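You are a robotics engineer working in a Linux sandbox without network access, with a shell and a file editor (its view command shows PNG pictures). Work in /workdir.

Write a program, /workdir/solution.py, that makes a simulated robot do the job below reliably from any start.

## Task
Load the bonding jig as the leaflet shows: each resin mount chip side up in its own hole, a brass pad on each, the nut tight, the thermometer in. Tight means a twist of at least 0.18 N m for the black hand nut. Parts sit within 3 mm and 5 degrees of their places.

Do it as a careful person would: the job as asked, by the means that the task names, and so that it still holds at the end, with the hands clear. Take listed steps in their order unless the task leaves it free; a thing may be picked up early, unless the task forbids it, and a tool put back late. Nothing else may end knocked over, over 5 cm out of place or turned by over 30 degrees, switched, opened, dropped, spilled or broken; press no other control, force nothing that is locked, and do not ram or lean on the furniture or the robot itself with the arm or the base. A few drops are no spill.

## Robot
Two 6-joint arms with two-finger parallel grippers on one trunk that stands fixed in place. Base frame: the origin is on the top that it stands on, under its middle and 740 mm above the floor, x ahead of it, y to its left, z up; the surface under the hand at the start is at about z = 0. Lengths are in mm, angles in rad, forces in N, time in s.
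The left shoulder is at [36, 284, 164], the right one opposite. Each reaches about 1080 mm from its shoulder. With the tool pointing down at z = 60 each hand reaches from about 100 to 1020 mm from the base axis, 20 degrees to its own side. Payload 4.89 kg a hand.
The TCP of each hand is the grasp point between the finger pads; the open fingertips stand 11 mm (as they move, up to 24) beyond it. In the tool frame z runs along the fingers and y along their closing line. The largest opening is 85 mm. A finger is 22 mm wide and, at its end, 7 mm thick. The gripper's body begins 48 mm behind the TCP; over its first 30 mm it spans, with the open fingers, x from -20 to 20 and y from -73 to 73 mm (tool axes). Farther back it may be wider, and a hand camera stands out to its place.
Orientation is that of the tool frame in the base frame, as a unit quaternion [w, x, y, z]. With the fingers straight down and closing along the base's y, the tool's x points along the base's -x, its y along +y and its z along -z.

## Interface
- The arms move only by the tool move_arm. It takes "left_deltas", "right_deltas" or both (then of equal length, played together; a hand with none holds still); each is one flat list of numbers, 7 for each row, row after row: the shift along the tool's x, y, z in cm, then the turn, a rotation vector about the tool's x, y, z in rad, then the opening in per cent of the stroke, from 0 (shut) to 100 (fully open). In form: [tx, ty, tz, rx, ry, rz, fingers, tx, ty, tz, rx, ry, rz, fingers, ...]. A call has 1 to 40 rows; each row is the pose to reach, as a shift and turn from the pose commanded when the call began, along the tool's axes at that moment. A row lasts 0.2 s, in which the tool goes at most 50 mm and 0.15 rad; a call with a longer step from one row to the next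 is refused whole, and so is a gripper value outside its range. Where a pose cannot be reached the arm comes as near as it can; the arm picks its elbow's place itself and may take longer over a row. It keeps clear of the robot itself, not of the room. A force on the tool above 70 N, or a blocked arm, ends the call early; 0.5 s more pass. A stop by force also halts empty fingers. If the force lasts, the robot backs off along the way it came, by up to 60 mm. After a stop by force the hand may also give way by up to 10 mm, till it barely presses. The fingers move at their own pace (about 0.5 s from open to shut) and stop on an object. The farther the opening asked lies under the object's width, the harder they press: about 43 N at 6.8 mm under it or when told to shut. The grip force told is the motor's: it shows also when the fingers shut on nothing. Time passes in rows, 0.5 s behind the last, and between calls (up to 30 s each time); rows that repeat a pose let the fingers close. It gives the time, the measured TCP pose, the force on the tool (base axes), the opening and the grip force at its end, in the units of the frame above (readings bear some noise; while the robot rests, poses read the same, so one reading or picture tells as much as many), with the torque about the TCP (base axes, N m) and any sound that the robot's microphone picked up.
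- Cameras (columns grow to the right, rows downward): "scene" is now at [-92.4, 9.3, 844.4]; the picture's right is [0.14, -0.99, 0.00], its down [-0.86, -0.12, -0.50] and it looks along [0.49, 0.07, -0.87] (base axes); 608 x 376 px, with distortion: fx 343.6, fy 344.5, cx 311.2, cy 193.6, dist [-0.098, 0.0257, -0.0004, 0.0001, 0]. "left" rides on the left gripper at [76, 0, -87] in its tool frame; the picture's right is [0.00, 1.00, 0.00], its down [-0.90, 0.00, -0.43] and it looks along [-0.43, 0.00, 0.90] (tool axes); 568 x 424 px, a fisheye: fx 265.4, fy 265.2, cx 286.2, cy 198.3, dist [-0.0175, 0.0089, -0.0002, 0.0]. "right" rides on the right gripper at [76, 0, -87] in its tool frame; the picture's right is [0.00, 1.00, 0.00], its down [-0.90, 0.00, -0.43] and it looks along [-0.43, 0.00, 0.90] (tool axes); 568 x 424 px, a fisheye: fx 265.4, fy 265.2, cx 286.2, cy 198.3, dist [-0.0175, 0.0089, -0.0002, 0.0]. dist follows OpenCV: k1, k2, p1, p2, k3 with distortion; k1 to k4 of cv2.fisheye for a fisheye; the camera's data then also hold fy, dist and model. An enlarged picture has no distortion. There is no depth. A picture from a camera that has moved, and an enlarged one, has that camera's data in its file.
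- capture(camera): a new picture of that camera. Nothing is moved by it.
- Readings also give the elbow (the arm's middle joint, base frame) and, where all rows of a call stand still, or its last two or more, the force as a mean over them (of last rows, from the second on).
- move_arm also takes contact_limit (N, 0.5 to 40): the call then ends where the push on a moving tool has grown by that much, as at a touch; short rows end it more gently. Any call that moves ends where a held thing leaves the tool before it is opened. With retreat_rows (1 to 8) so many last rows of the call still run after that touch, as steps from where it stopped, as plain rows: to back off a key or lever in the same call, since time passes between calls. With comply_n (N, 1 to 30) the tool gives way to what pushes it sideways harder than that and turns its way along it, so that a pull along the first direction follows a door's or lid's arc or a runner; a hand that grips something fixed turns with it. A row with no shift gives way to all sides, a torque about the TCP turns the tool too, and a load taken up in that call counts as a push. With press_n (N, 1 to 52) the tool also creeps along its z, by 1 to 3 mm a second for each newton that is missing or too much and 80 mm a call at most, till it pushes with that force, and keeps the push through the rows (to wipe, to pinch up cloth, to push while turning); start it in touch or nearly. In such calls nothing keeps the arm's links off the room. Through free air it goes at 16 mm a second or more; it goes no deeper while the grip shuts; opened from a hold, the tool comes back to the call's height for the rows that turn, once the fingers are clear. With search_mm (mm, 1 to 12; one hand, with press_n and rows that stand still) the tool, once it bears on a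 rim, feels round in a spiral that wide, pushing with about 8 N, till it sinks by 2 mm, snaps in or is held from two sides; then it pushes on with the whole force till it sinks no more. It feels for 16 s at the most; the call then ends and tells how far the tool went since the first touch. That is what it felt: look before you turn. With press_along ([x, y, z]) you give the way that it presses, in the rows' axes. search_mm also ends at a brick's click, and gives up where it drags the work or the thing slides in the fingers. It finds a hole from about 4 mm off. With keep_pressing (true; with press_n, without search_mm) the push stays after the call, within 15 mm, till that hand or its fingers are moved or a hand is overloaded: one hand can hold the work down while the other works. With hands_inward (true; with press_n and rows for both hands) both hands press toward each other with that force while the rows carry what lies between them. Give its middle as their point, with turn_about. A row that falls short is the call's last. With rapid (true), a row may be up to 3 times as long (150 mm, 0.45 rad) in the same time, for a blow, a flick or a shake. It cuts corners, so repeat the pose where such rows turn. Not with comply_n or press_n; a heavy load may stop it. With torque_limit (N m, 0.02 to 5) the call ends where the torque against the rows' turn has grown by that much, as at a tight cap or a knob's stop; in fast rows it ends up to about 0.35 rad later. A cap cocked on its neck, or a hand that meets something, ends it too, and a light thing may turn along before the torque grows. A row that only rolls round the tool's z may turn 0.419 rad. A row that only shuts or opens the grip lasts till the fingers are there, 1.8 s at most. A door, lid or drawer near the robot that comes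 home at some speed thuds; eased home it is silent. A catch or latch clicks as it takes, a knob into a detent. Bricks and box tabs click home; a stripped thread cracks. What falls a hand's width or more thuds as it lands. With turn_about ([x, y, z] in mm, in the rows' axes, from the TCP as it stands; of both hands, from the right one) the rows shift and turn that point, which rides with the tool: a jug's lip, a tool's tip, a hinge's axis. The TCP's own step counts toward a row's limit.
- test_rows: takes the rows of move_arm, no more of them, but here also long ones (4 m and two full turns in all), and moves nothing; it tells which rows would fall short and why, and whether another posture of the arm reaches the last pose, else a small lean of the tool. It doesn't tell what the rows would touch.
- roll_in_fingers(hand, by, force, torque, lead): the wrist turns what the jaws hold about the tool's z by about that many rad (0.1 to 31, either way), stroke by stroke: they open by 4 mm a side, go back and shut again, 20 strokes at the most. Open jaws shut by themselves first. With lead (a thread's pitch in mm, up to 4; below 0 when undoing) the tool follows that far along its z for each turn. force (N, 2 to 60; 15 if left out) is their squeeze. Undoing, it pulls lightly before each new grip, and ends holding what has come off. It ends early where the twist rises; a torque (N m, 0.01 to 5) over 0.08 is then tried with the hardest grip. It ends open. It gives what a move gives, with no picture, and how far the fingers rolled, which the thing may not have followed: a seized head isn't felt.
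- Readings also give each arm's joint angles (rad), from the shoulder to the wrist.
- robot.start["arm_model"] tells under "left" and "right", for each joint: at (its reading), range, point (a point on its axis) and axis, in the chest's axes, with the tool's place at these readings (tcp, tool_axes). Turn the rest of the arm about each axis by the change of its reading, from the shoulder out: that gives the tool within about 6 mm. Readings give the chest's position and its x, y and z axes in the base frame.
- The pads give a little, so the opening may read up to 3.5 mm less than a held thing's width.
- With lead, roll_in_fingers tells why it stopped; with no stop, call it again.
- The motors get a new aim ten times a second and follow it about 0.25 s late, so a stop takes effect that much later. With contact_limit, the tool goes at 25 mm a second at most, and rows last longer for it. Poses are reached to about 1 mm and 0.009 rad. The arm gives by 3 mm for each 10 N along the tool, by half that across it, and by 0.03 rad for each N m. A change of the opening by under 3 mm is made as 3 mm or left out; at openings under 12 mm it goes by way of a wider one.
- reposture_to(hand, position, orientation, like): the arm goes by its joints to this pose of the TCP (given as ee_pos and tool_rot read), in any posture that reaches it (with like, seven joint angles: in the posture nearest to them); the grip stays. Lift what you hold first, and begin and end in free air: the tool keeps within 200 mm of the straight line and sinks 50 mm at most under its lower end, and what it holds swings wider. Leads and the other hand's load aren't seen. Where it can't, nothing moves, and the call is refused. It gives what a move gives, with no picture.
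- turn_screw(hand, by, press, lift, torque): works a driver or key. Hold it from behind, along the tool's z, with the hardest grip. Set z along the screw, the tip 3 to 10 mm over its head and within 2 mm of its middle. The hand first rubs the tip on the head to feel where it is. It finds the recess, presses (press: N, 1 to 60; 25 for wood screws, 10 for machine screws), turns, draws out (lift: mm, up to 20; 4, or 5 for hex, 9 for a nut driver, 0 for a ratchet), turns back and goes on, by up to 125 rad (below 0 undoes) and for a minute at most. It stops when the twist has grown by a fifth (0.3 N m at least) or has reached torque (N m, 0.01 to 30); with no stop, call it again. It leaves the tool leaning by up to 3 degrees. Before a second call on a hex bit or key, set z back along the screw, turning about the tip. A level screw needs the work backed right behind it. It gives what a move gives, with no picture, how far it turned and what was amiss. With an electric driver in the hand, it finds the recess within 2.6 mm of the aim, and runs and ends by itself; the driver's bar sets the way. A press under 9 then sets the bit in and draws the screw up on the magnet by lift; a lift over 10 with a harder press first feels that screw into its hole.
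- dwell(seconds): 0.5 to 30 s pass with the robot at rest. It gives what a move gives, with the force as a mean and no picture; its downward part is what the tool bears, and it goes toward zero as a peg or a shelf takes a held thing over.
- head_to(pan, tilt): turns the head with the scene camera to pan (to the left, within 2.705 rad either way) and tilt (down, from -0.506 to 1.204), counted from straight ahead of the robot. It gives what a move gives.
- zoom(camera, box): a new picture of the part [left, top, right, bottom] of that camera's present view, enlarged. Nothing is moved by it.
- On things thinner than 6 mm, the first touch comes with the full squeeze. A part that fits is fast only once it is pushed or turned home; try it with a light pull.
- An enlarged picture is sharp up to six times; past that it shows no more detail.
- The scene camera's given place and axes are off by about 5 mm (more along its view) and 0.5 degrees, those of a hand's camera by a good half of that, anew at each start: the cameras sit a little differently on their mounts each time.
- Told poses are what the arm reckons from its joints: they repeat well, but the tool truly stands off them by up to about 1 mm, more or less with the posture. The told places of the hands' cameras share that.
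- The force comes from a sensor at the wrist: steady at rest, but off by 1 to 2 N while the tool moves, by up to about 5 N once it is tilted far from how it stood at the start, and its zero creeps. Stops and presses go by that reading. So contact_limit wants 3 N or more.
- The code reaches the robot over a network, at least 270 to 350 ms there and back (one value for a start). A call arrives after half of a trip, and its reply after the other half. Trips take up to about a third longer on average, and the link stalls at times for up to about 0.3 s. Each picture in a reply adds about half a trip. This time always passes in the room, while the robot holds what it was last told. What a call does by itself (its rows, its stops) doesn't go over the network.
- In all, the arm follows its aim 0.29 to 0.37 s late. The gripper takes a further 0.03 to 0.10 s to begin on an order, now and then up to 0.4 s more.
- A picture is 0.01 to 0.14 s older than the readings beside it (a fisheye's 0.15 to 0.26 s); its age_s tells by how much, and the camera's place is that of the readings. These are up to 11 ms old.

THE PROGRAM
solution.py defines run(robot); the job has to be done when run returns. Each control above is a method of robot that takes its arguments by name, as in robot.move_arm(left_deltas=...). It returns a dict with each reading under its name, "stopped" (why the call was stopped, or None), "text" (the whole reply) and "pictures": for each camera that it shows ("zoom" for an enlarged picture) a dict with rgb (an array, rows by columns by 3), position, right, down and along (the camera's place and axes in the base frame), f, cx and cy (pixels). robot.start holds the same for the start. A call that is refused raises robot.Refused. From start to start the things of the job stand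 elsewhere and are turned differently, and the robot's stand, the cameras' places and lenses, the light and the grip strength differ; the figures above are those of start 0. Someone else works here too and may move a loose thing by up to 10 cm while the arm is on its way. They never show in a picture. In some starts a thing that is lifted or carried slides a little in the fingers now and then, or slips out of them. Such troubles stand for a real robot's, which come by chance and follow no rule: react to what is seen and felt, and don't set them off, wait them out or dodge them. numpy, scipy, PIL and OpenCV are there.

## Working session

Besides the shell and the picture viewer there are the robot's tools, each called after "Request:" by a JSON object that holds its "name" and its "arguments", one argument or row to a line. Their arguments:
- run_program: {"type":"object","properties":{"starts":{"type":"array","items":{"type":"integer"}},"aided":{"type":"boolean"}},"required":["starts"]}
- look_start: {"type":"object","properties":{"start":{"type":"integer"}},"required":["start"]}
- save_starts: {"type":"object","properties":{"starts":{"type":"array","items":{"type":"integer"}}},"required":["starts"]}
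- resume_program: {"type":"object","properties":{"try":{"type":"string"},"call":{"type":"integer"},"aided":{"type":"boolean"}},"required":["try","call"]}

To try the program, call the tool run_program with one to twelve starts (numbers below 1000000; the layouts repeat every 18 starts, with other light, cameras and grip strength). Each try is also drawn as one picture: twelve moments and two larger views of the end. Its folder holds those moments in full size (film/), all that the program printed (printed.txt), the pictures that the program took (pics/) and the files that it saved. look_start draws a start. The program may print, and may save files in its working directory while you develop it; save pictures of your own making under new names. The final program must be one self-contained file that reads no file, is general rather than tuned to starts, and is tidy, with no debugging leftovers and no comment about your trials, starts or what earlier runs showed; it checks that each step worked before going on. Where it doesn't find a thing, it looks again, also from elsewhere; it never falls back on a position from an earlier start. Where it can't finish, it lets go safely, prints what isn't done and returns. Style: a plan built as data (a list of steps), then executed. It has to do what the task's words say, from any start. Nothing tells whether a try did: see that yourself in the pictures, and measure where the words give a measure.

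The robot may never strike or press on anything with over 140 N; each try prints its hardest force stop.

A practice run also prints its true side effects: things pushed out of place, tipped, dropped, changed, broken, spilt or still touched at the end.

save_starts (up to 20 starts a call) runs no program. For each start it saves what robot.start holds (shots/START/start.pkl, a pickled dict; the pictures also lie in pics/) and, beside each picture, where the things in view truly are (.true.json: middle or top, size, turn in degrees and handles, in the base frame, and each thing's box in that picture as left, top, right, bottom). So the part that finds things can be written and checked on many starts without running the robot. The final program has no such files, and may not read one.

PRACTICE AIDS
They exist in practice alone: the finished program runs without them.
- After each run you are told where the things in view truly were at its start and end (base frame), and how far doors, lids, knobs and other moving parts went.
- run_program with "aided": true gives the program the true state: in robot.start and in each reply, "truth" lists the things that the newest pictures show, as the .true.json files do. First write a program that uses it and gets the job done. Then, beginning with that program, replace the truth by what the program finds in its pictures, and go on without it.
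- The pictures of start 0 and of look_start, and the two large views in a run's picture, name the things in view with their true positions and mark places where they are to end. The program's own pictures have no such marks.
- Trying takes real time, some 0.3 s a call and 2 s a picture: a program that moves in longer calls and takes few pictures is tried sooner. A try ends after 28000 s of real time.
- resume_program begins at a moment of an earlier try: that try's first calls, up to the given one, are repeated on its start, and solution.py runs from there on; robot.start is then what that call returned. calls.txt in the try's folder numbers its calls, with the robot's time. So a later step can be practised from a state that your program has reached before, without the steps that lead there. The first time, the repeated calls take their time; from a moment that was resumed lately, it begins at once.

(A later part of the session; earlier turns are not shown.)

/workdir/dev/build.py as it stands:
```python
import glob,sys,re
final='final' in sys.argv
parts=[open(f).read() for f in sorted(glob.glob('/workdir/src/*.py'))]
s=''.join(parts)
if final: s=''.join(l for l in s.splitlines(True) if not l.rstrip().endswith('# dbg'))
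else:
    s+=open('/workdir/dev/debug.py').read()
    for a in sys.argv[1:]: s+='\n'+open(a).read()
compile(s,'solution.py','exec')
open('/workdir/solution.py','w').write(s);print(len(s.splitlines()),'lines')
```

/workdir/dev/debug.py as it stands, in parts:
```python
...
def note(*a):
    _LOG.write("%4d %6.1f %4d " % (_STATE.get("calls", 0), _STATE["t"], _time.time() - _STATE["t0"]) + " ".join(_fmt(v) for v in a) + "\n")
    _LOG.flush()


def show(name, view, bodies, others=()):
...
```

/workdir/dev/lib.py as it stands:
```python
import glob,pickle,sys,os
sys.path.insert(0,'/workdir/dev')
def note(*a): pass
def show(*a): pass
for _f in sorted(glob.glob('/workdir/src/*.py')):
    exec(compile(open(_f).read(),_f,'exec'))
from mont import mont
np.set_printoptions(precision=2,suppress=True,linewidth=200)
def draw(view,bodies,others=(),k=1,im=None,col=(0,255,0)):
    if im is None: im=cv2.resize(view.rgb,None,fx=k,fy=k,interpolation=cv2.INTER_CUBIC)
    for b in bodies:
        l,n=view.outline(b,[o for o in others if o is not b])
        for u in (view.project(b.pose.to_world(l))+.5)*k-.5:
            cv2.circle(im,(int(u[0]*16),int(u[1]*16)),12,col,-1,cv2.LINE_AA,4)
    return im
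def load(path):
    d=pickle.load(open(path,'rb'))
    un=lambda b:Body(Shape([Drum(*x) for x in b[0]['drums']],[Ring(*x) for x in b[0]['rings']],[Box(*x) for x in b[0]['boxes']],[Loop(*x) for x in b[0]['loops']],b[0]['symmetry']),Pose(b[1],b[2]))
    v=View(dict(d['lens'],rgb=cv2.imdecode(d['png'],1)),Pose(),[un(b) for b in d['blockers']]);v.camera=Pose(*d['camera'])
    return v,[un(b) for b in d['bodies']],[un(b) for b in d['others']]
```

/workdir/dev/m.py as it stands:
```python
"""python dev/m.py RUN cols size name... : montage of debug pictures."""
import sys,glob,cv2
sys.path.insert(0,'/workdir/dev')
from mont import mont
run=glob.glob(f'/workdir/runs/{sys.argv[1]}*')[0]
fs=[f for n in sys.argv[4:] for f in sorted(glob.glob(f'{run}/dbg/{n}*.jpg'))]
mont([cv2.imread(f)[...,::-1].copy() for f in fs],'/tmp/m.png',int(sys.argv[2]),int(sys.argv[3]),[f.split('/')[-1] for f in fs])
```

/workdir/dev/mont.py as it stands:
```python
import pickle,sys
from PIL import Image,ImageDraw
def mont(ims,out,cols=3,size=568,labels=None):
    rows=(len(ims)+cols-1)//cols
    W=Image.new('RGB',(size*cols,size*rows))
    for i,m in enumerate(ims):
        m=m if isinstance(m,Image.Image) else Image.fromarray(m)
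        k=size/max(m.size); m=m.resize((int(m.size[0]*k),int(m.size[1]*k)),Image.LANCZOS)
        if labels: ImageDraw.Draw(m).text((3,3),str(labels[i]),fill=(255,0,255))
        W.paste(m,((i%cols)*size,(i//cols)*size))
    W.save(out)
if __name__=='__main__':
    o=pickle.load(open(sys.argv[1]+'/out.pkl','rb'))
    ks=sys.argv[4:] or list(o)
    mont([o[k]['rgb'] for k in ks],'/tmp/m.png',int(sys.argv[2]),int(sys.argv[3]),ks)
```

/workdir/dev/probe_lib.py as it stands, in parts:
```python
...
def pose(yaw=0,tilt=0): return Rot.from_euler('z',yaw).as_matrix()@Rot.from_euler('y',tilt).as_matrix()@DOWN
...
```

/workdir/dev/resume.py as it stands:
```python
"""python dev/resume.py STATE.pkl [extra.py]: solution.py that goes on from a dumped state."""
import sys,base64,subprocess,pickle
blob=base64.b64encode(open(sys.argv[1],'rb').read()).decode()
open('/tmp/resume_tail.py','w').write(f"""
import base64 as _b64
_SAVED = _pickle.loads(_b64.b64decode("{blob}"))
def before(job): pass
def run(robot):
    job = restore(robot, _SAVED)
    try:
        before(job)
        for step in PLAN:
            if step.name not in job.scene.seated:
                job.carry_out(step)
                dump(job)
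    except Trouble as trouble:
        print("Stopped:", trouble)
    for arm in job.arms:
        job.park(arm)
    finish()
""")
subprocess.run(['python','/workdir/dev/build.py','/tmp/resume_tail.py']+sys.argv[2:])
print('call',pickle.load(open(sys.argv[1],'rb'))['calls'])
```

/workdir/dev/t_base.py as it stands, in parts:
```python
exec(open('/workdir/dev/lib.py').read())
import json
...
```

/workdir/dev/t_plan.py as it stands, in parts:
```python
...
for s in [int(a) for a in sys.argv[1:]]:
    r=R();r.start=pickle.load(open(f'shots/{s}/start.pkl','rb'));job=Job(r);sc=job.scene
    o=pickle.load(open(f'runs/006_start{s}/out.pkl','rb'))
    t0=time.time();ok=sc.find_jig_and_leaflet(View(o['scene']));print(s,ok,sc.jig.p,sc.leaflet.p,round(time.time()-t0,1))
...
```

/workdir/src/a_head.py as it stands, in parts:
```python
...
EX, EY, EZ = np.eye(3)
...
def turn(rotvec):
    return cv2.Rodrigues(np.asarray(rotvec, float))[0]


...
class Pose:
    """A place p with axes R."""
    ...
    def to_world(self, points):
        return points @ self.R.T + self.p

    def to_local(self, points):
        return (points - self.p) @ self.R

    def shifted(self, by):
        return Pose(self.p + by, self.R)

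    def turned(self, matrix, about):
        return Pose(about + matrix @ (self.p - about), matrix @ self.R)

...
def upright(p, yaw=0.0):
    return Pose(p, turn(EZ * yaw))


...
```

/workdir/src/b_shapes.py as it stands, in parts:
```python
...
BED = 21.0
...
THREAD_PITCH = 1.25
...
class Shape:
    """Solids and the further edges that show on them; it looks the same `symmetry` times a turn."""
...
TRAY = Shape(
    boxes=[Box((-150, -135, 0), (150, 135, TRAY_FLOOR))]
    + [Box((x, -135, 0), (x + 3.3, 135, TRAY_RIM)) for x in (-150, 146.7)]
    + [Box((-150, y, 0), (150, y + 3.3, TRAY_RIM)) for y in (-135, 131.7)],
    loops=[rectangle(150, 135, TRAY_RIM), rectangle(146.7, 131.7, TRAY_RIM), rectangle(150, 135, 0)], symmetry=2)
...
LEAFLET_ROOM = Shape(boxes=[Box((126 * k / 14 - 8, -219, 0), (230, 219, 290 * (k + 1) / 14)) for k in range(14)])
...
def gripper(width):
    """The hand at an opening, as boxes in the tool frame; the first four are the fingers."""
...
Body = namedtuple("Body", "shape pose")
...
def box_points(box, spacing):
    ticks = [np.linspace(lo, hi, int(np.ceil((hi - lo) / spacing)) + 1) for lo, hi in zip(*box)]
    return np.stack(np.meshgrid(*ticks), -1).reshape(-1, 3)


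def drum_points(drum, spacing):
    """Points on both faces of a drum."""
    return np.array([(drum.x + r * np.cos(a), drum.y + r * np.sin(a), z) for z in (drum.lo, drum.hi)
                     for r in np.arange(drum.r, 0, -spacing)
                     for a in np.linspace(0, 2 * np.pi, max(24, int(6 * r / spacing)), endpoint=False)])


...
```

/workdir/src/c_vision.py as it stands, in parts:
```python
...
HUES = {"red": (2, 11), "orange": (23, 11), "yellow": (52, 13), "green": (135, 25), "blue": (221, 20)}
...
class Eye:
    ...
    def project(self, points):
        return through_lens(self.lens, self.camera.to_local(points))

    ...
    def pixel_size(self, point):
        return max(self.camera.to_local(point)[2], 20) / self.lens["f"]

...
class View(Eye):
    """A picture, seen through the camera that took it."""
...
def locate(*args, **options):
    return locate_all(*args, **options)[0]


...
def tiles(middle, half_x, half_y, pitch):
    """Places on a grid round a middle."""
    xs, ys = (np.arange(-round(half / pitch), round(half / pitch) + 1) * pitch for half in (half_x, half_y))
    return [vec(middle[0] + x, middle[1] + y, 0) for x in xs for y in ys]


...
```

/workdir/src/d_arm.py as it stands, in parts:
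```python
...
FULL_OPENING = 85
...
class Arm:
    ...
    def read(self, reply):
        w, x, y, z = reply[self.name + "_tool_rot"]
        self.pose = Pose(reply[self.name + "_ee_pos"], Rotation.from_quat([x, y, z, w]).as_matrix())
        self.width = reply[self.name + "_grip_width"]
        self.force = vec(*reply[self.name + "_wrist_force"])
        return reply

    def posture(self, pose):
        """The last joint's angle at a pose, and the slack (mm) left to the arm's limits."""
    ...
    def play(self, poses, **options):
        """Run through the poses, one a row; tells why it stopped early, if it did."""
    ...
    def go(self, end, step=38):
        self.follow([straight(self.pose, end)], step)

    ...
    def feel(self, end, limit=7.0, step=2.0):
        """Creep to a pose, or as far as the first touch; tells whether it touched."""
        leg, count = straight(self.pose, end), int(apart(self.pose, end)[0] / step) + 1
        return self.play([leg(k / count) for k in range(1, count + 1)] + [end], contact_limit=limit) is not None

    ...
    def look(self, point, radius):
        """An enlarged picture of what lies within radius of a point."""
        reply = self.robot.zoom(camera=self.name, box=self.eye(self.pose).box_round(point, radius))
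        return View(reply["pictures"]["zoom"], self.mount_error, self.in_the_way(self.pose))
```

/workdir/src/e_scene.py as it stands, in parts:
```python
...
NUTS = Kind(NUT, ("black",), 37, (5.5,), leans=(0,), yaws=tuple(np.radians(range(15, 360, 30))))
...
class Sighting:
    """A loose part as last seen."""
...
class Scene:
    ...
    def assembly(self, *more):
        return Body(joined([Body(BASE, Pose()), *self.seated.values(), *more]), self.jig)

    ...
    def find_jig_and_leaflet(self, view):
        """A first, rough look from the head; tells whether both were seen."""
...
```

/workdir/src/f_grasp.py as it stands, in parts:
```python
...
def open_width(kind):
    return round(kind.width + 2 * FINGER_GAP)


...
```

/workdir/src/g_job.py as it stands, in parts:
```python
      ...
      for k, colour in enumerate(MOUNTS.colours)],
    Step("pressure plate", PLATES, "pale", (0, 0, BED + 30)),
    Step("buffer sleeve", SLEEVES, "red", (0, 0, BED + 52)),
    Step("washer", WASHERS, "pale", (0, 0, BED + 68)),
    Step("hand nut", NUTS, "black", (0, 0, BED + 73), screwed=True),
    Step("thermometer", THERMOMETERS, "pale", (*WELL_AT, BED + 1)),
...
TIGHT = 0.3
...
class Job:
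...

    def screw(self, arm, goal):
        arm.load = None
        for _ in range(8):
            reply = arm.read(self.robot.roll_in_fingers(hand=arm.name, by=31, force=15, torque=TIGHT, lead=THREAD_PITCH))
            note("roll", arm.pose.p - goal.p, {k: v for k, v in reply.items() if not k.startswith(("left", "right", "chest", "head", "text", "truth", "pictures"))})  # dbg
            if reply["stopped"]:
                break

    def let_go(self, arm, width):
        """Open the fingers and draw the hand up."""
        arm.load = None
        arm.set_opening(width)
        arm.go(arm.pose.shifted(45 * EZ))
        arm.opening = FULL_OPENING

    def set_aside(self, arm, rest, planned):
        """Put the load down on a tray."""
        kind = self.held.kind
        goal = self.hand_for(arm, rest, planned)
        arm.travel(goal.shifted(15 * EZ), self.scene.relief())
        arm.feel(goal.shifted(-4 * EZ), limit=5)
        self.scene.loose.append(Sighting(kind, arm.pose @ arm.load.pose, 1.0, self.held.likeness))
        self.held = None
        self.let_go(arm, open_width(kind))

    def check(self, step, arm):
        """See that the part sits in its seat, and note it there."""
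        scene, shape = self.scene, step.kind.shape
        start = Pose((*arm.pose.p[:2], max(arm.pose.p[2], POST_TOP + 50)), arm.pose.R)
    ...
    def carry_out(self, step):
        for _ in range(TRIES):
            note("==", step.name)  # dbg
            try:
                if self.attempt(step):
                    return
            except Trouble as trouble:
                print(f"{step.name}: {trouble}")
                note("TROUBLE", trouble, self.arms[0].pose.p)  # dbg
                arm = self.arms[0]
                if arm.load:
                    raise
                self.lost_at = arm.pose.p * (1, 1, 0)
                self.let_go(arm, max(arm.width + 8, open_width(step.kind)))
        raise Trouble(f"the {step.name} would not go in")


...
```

View /tmp/m.png

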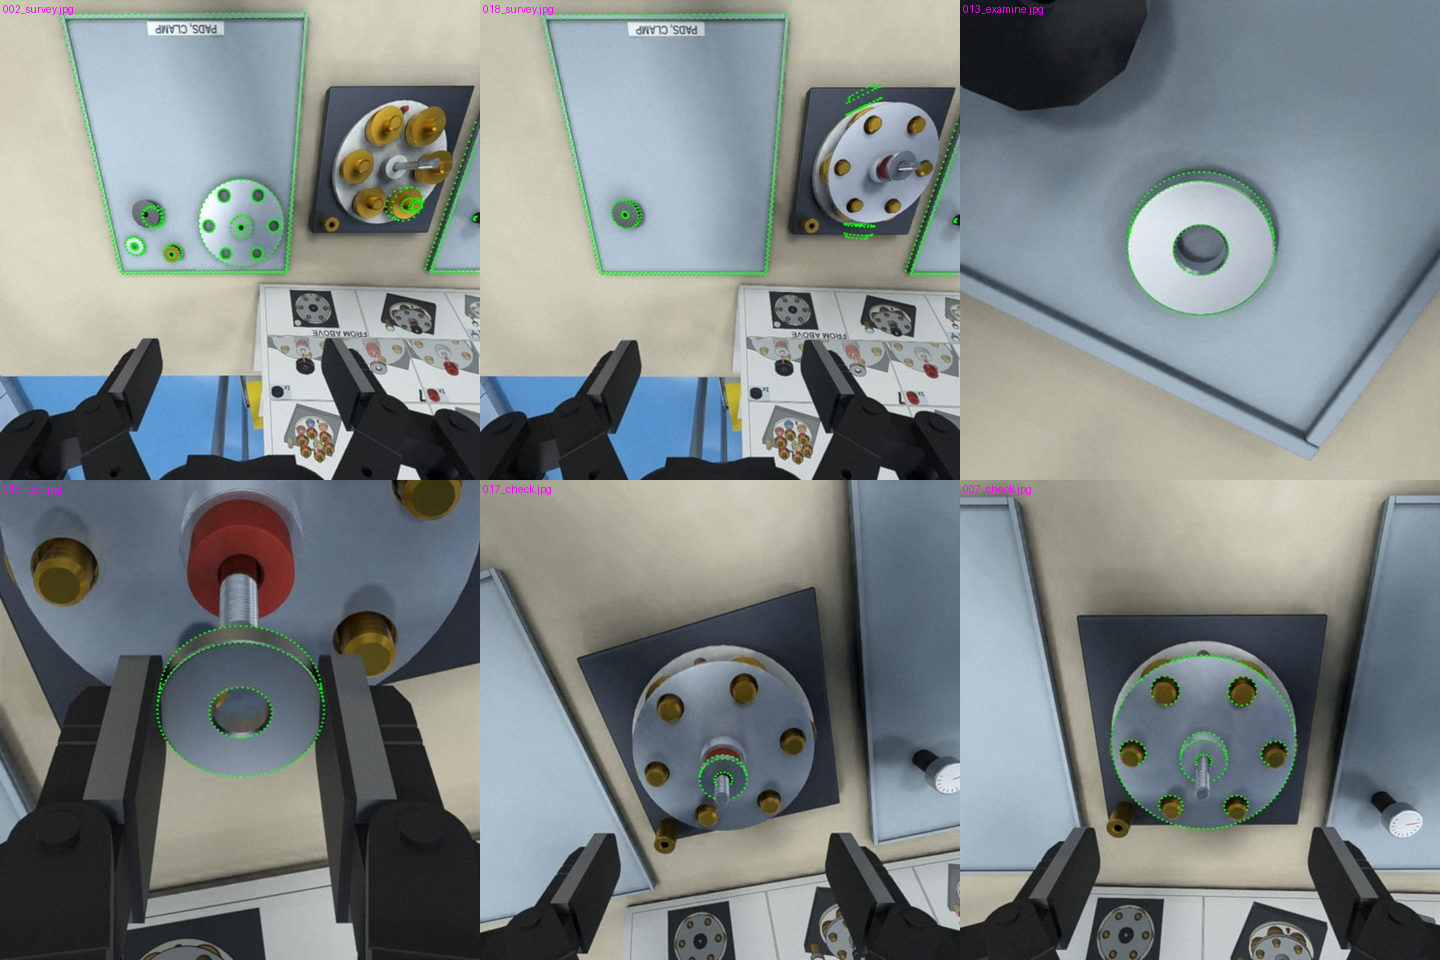

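```bash
cd /workdir && sed -n '258,263p;328,333p' runs/011_start0/calls.txt; python - <<'E'
p='src/g_job.py';s=open(p).read()
s=s.replace("(0, 0, BED + 30)","(0, 0, BED + 29)").replace("BED + 52","BED + 51").replace("BED + 68","BED + 67").replace("BED + 73","BED + 72")
s=s.replace("self.let_go(arm, max(arm.width + 8, open_width(step.kind)))","self.let_go(arm, min(max(arm.width + 8, open_width(step.kind)), FULL_OPENING))")
a=s.index('    def screw(');b=s.index('    def let_go(')
s=s[:a]+'''    def screw(self, arm, goal):
        axis = (arm.pose @ arm.load.pose).p
        arm.go(arm.pose.shifted(2 * EZ))
        back = 2.8 - arm.posture(arm.pose)[0]
        start = arm.pose
        arm.play([start.turned(turn(EZ * a), axis) for a in np.linspace(0, back, int(back / 0.12) + 2)[1:]] + [start.turned(turn(EZ * back), axis)] * 2)
        note("back", back, arm.posture(arm.pose), arm.pose.p - goal.p, arm.force)  # dbg
        arm.feel(arm.pose.shifted(-6 * EZ), step=1.2)
        note("touch", arm.pose.p - goal.p, arm.force)  # dbg
        for _ in range(2):
            start = arm.pose
            stopped = arm.play([start.turned(turn(-EZ * a), axis) for a in np.linspace(0, 2.8, 24)[1:]], press_n=5)
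            note("turned", stopped, arm.posture(arm.pose), arm.pose.p - goal.p, arm.force)  # dbg
        start = arm.pose
        held = arm.feel(start.shifted(4 * EZ), limit=5, step=1)
        note("pull", held, arm.pose.p - goal.p, arm.force)  # dbg
        arm.go(start)
        show("nut", arm.look(axis, 45), [])  # dbg
        arm.load = None
        for _ in range(8):
            reply = arm.read(self.robot.roll_in_fingers(hand=arm.name, by=31, force=15, torque=TIGHT, lead=THREAD_PITCH))
            note("roll", arm.pose.p - goal.p, arm.width, arm.force, arm.posture(arm.pose), {k: v for k, v in reply.items() if not k.startswith(("left", "right", "chest", "head", "text", "truth", "pictures"))})  # dbg
            note(reply["text"])  # dbg
            show("nut", arm.look(axis, 45), [])  # dbg
            if reply["stopped"]:
                break

'''+s[b:]
open(p,'w').write(s)
E
cat > /tmp/x.py <<'E'
def before(job):
    sc=job.scene
    sc.loose=[s for s in sc.loose if s.pose.p[1]>200]
    sc.loose.append(Sighting(NUTS,upright((447.4,-254.5,8)),.8,{c:1.0 for c in [*HUES,'brass','black','pale']}))
    old=View.likeness
    View.likeness=lambda self,b,o=():dict(old(self,b,o),black=1.0)
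E
python dev/resume.py runs/011_start0/state/16_330.pkl /tmp/x.py
```

```text
258 505.0 s move_arm
259 507.0 s move_arm
260 507.3 s zoom
261 508.0 s test_rows
262 510.8 s move_arm
263 511.2 s zoom
328 643.9 s move_arm
329 645.7 s move_arm
330 646.1 s zoom
331 649.7 s move_arm
332 650.3 s zoom
1548 lines
call 330
```

Request:
{"name": "resume_program", "arguments": {
  "try": "011_start0",
  "call": 330
}}

```text
start 0: the program ran to its end; ended at 927 s after 53 calls; force stops 0; side effects: none; picture: runs/012_start0/film.png
truly, at the start (base frame, mm): bonding jig base middle [390.0, 70.0, 58.0], turned -90.0 degrees; white locating disc middle [455.0, 355.0, 21.0], turned -90.0 degrees; red resin mount middle [275.0, 327.0, 18.0], turned 100.0 degrees; black resin mount middle [350.0, 395.0, 18.0], turned -90.0 degrees; yellow resin mount middle [287.0, 245.0, 18.0], turned -90.0 degrees; green resin mount middle [350.0, 245.0, 18.0], turned -90.0 degrees; orange resin mount middle [350.0, 320.0, 18.0], turned -90.0 degrees; blue resin mount middle [291.0, 421.0, 18.0], turned 77.0 degrees; brass pressure pad middle [354.0, -105.0, 23.0], turned -90.0 degrees; brass pressure pad middle [354.0, -180.0, 23.0], turned -90.0 degrees; brass pressure pad middle [354.0, -255.0, 23.0], turned -90.0 degrees; brass pressure pad middle [286.0, -105.0, 23.0], turned -90.0 degrees; brass pressure pad middle [268.0, -162.0, 23.0], turned -56.0 degrees; brass pressure pad middle [286.0, -255.0, 23.0], turned -90.0 degrees; pressure plate middle [465.0, -118.0, 19.0], turned -90.0 degrees; red buffer sleeve middle [505.0, -225.0, 16.0], turned -90.0 degrees
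truly, at the end (base frame, mm): bonding jig base middle [390.0, 69.0, 58.0], turned -90.0 degrees; white locating disc middle [391.0, 68.0, 34.0], turned -90.0 degrees; red resin mount middle [391.0, 21.0, 31.0], turned 56.0 degrees; black resin mount middle [432.0, 44.0, 31.0], turned -121.0 degrees; blue resin mount middle [349.0, 45.0, 31.0], turned 1.0 degrees; brass pressure pad middle [432.0, 45.0, 53.0], turned -105.0 degrees; brass pressure pad middle [391.0, 21.0, 53.0], turned -59.0 degrees; brass pressure pad middle [433.0, 92.0, 53.0], turned -89.0 degrees; brass pressure pad middle [350.0, 93.0, 53.0], turned -91.0 degrees; brass pressure pad middle [349.0, 45.0, 53.0], turned -56.0 degrees; brass pressure pad middle [391.0, 115.0, 52.0], turned -57.0 degrees; pressure plate middle [389.0, 209.0, 26.0], turned -98.0 degrees; red buffer sleeve middle [505.0, -225.0, 16.0], turned -90.0 degrees; thick washer middle [495.0, -283.0, 11.0], turned -90.0 degrees; dial thermometer middle [459.0, 1.0, 43.0], turned -85.0 degrees; black hand nut middle [390.0, 69.0, 101.0], turned -54.0 degrees
```

```bash
cd /workdir; grep -v "pic dbg" runs/012_start0/log.txt | grep -vE "^(left|right|chest|head|t:)" | cut -c1-420; sed -n '266,272p;280,290p' runs/012_start0/calls.txt | tr '\n' ';'
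```

```text
 330    0.0  174 == hand nut
 331    0.0  175 transfer right cost 0.624 rank 0 lean 0.000 0.000 roll (-0.342 176.329) (-1.012 275.453)
 333  654.4  182 examine [447.27,-254.47,8.20] 0.141 0.828
 333  654.4  182    -> [447.38,-254.50,8.00] 0.000 0.825
 334  654.4  183 transfer right cost 0.627 rank 0 lean 0.000 0.000 roll (0.029 176.311) (-0.489 275.453)
 338  663.0  190 grip 36.500 [-0.18,0.90,0.60] [0,-0.20,1.40]
 340  669.2  201 jig [390.59,69.28,-0.20] 0.002 [-0.70,0.65,0] 0.512 675
 341  669.2  202 load [-0.10,-0.34,-0.37] [-0.22,0.01,0.65] 0.796 173 36.500
 343  673.8  207 above [0.15,-0.02,0.07] entry 23.195 [-1.30,-0.20,-0.10]
 344  677.7  213 nut at [0.45,-0.12,-6.23] [-0.80,0.20,0.20]
 347  687.1  248 back 3.290 (2.802 35.526) [0.15,-0.32,18.87] [-7.50,3.80,0.50]
 348  689.5  259 touch [0.25,-0.32,14.07] [-7.90,3.60,3.70]
 349  695.1  289 turned None (0.010 273.639) [-0.75,-0.92,7.67] [-17.40,1.90,3.90]
 350  700.8  324 turned None (-2.789 38.251) [1.05,0.48,7.17] [-17.60,6.10,3.50]
 351  702.6  335 pull True [1.35,0.38,7.17] [-1.20,-0.40,0.10]
 354  768.8  533 roll [0.35,-0.72,5.07] 52.100 [-1.20,-0.60,0.20] (-2.618 72.339) {'stopped': None, 't': 768.8, 'fingers rolled': 15.533, 'strokes': 6}
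 354  768.8  533 t: 768.8
fingers rolled: 15.533
strokes: 6
 356  833.4  718 roll [-0.05,-1.52,2.77] 52.100 [-0.50,-0.30,0.30] (-2.621 71.805) {'stopped': None, 't': 833.4, 'fingers rolled': 15.708, 'strokes': 6}
 356  833.4  718 t: 833.4
fingers rolled: 15.708
strokes: 6
 358  875.1  832    STOPPED roll_in_fingers the twist at the wrist rose to the torque asked for
 358  875.1  832 roll [-0.25,-1.42,2.27] 52.800 [-0.90,0.20,0.40] (1.765 242.917) {'stopped': 'the twist at the wrist rose to the torque asked for', 't': 875.1, 'fingers rolled': 1.815, 'strokes': 4}
 358  875.1  832 t: 875.1
fingers rolled: 1.815
strokes: 4
stopped: the twist at the wrist rose to the torque asked for
 363  880.6  840 jig [391.05,68.43,0.09] 0.002 [-1.16,0.04,0] 0.596 773
 363  880.6  840 check [-0.19,-0.00,-0.01] 0.754 7.583 0.798 63
 363  880.6  840 == thermometer
 365  888.3  847 transfer left cost 0.885 rank 0 lean 0.000 0.000 roll (0.139 203.016) (0.579 289.654)
 367  893.2  852 examine [457.89,228.83,6.63] 2.272 0.556
 367  893.2  852    -> [457.89,228.83,6.63] 2.272 0.556
 368  893.2  853 transfer left cost 0.593 rank 0 lean 0.040 0.000 roll (0.116 194.986) (0.579 289.654)
 372  901.6  864 grip 27.000 [0.40,0.31,-0.23] [-0.70,0.50,-0.10]
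 374  906.2  876 jig [390.85,68.86,0.23] -0.001 [-0.64,-0.37,0] 0.591 732
 375  906.2  878 load [2.38,0.77,-3.90] [-1.35,1.29,0.02] 0.638 345 27.000
 377  911.1  883 above [-0.15,0.40,0.24] entry 26.401 [-0.90,0.10,-0.70]
 378  915.1  894 lowered True [0.15,-0.10,1.25] [-0.80,0.20,1.50]
 382  920.6  902 jig [391.04,68.77,-0.38] -0.001 [-0.60,0.13,0] 0.603 632
 382  920.6  902 check [-1.14,-0.14,-3.28] 3.323 0.006 0.707 59
 383  926.8  909 finished
266 515.6 s move_arm;267 517.9 s move_arm;268 519.5 s move_arm;269 525.5 s move_arm;270 527.1 s move_arm;271 528.9 s move_arm;272 532.1 s move_arm;280 550.3 s move_arm;281 552.3 s move_arm;282 556.4 s move_arm;283 556.8 s zoom;284 557.4 s zoom;285 560.2 s move_arm;286 561.8 s move_arm;287 568.2 s move_arm;288 569.7 s move_arm;289 571.5 s move_arm;290 573.5 s move_arm;
```

View /workdir/runs/012_start0/film.png

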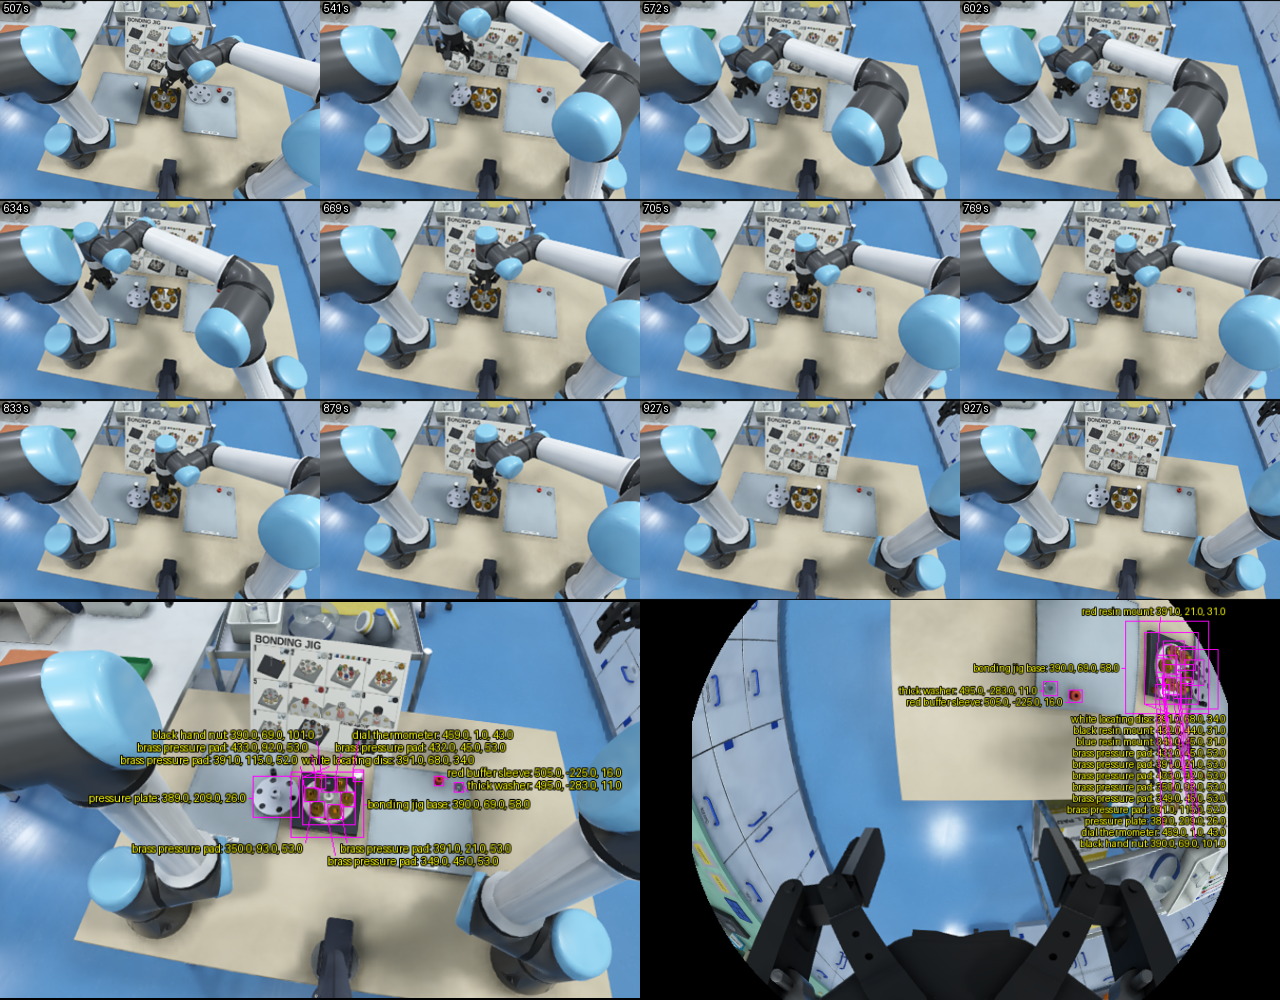

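```bash
cd /workdir
ls runs/012_start0/dbg | grep jpg | tr '\n' ' '; python dev/m.py 012 4 400 001 003 004 007 009 010 012 014
```

```text
001_examine.jpg 002_jig.jpg 003_load.jpg 004_nut.jpg 005_nut.jpg 006_nut.jpg 007_nut.jpg 008_jig.jpg 009_check.jpg 010_examine.jpg 011_jig.jpg 012_load.jpg 013_jig.jpg 014_check.jpg 
```

View /tmp/m.png

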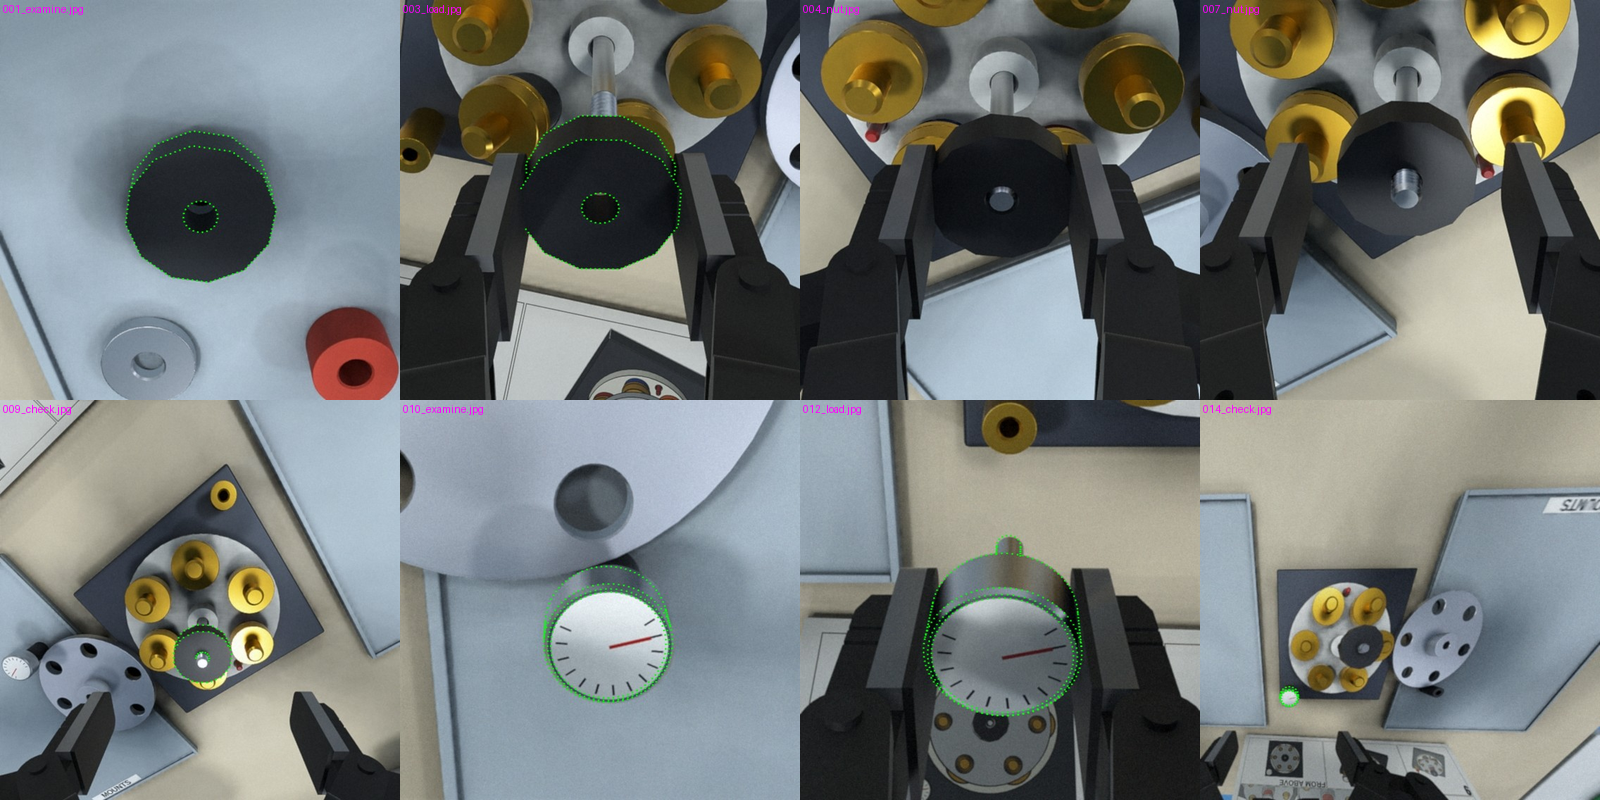

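```bash
cd /workdir && cat > dev/t_spot.py <<'E'
exec(open('/workdir/dev/lib.py').read())
import time
class R: pass
def solids(body):
    shape,pose=body
    return [pose.to_world(p) for p in [drum_points(d,d.r) for d in shape.drums]+[box_points(b,1e3) for b in shape.boxes]]
def silhouette(view,bodies,grow):
    mask=np.zeros(view.rgb.shape[:2],np.uint8)
    for body in bodies:
        for pts in solids(body):
            if view.camera.to_local(pts)[:,2].min()>10:
                cv2.fillConvexPoly(mask,cv2.convexHull(view.project(pts).round().astype(np.int32)),1)
    return cv2.dilate(mask,cv2.getStructuringElement(cv2.MORPH_ELLIPSE,(2*grow+1,)*2))>0
ims=[]
for s in [int(a) for a in sys.argv[1:]]:
    r=R();r.start=pickle.load(open(f'shots/{s}/start.pkl','rb'));job=Job(r);sc=job.scene
    o=pickle.load(open(f'runs/006_start{s}/out.pkl','rb'))
    sc.find_jig_and_leaflet(View(o['scene']))
    b=o['L']['tcp']-(20,270,290);sc.jig=upright(b*(1,1,0))
    for k,side in(('L',1),('R',-1)):
        c=o[k];v=View(c,Pose(),[Body(gripper(85),Pose(c['tcp'],c['R']))]);middle=sc.jig.p+side*255*EY
        guesses = [upright(p, yaw) for p in tiles(middle, 90, 90, 90) for yaw in np.arange(-6, 7) * 0.05]
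        tray = locate(v, TRAY, guesses, 65)
        rim=Body(Shape(boxes=TRAY.boxes[1:]),tray.pose)
        free=~silhouette(v,[rim,sc.assembly(),Body(LEAFLET_ROOM,sc.leaflet)]+v.blockers,4)
        gx, gy = cv2.Sobel(v.soft, -1, 1, 0, scale=1 / 8), cv2.Sobel(v.soft, -1, 0, 1, scale=1 / 8)
        xx, yy, xy = (gx * gx).sum(2), (gy * gy).sum(2), (gx * gy).sum(2)
        d=np.dstack([xx - yy, 2 * xy]) / (xx + yy + 3.0 ** 2)[..., None]
        m=np.linalg.norm(d,axis=2);d=d*(m*free)[...,None];m=m*m*free
        sg=12/v.pixel_size(middle)
        e=cv2.GaussianBlur(m,(0,0),sg)-np.linalg.norm(cv2.GaussianBlur(d,(0,0),sg),axis=2)
        im=v.rgb.copy();im[~free]//=2
        pk=(e==cv2.dilate(e,np.ones((15,15))))&(e>0.02)
        for y,x in zip(*np.nonzero(pk)):
            cv2.circle(im,(int(x),int(y)),2,(255,0,255),-1);cv2.putText(im,'%d'%(100*e[y,x]),(int(x)+8,int(y)-8),0,.5,(255,0,0),1)
        ims.append(im[:420])
mont([np.pad(i,((0,148),(0,0),(0,0))) for i in ims],'/tmp/m.png',4,480)
E
python dev/t_spot.py 3 9 11 13
```

```text
(no output)
```

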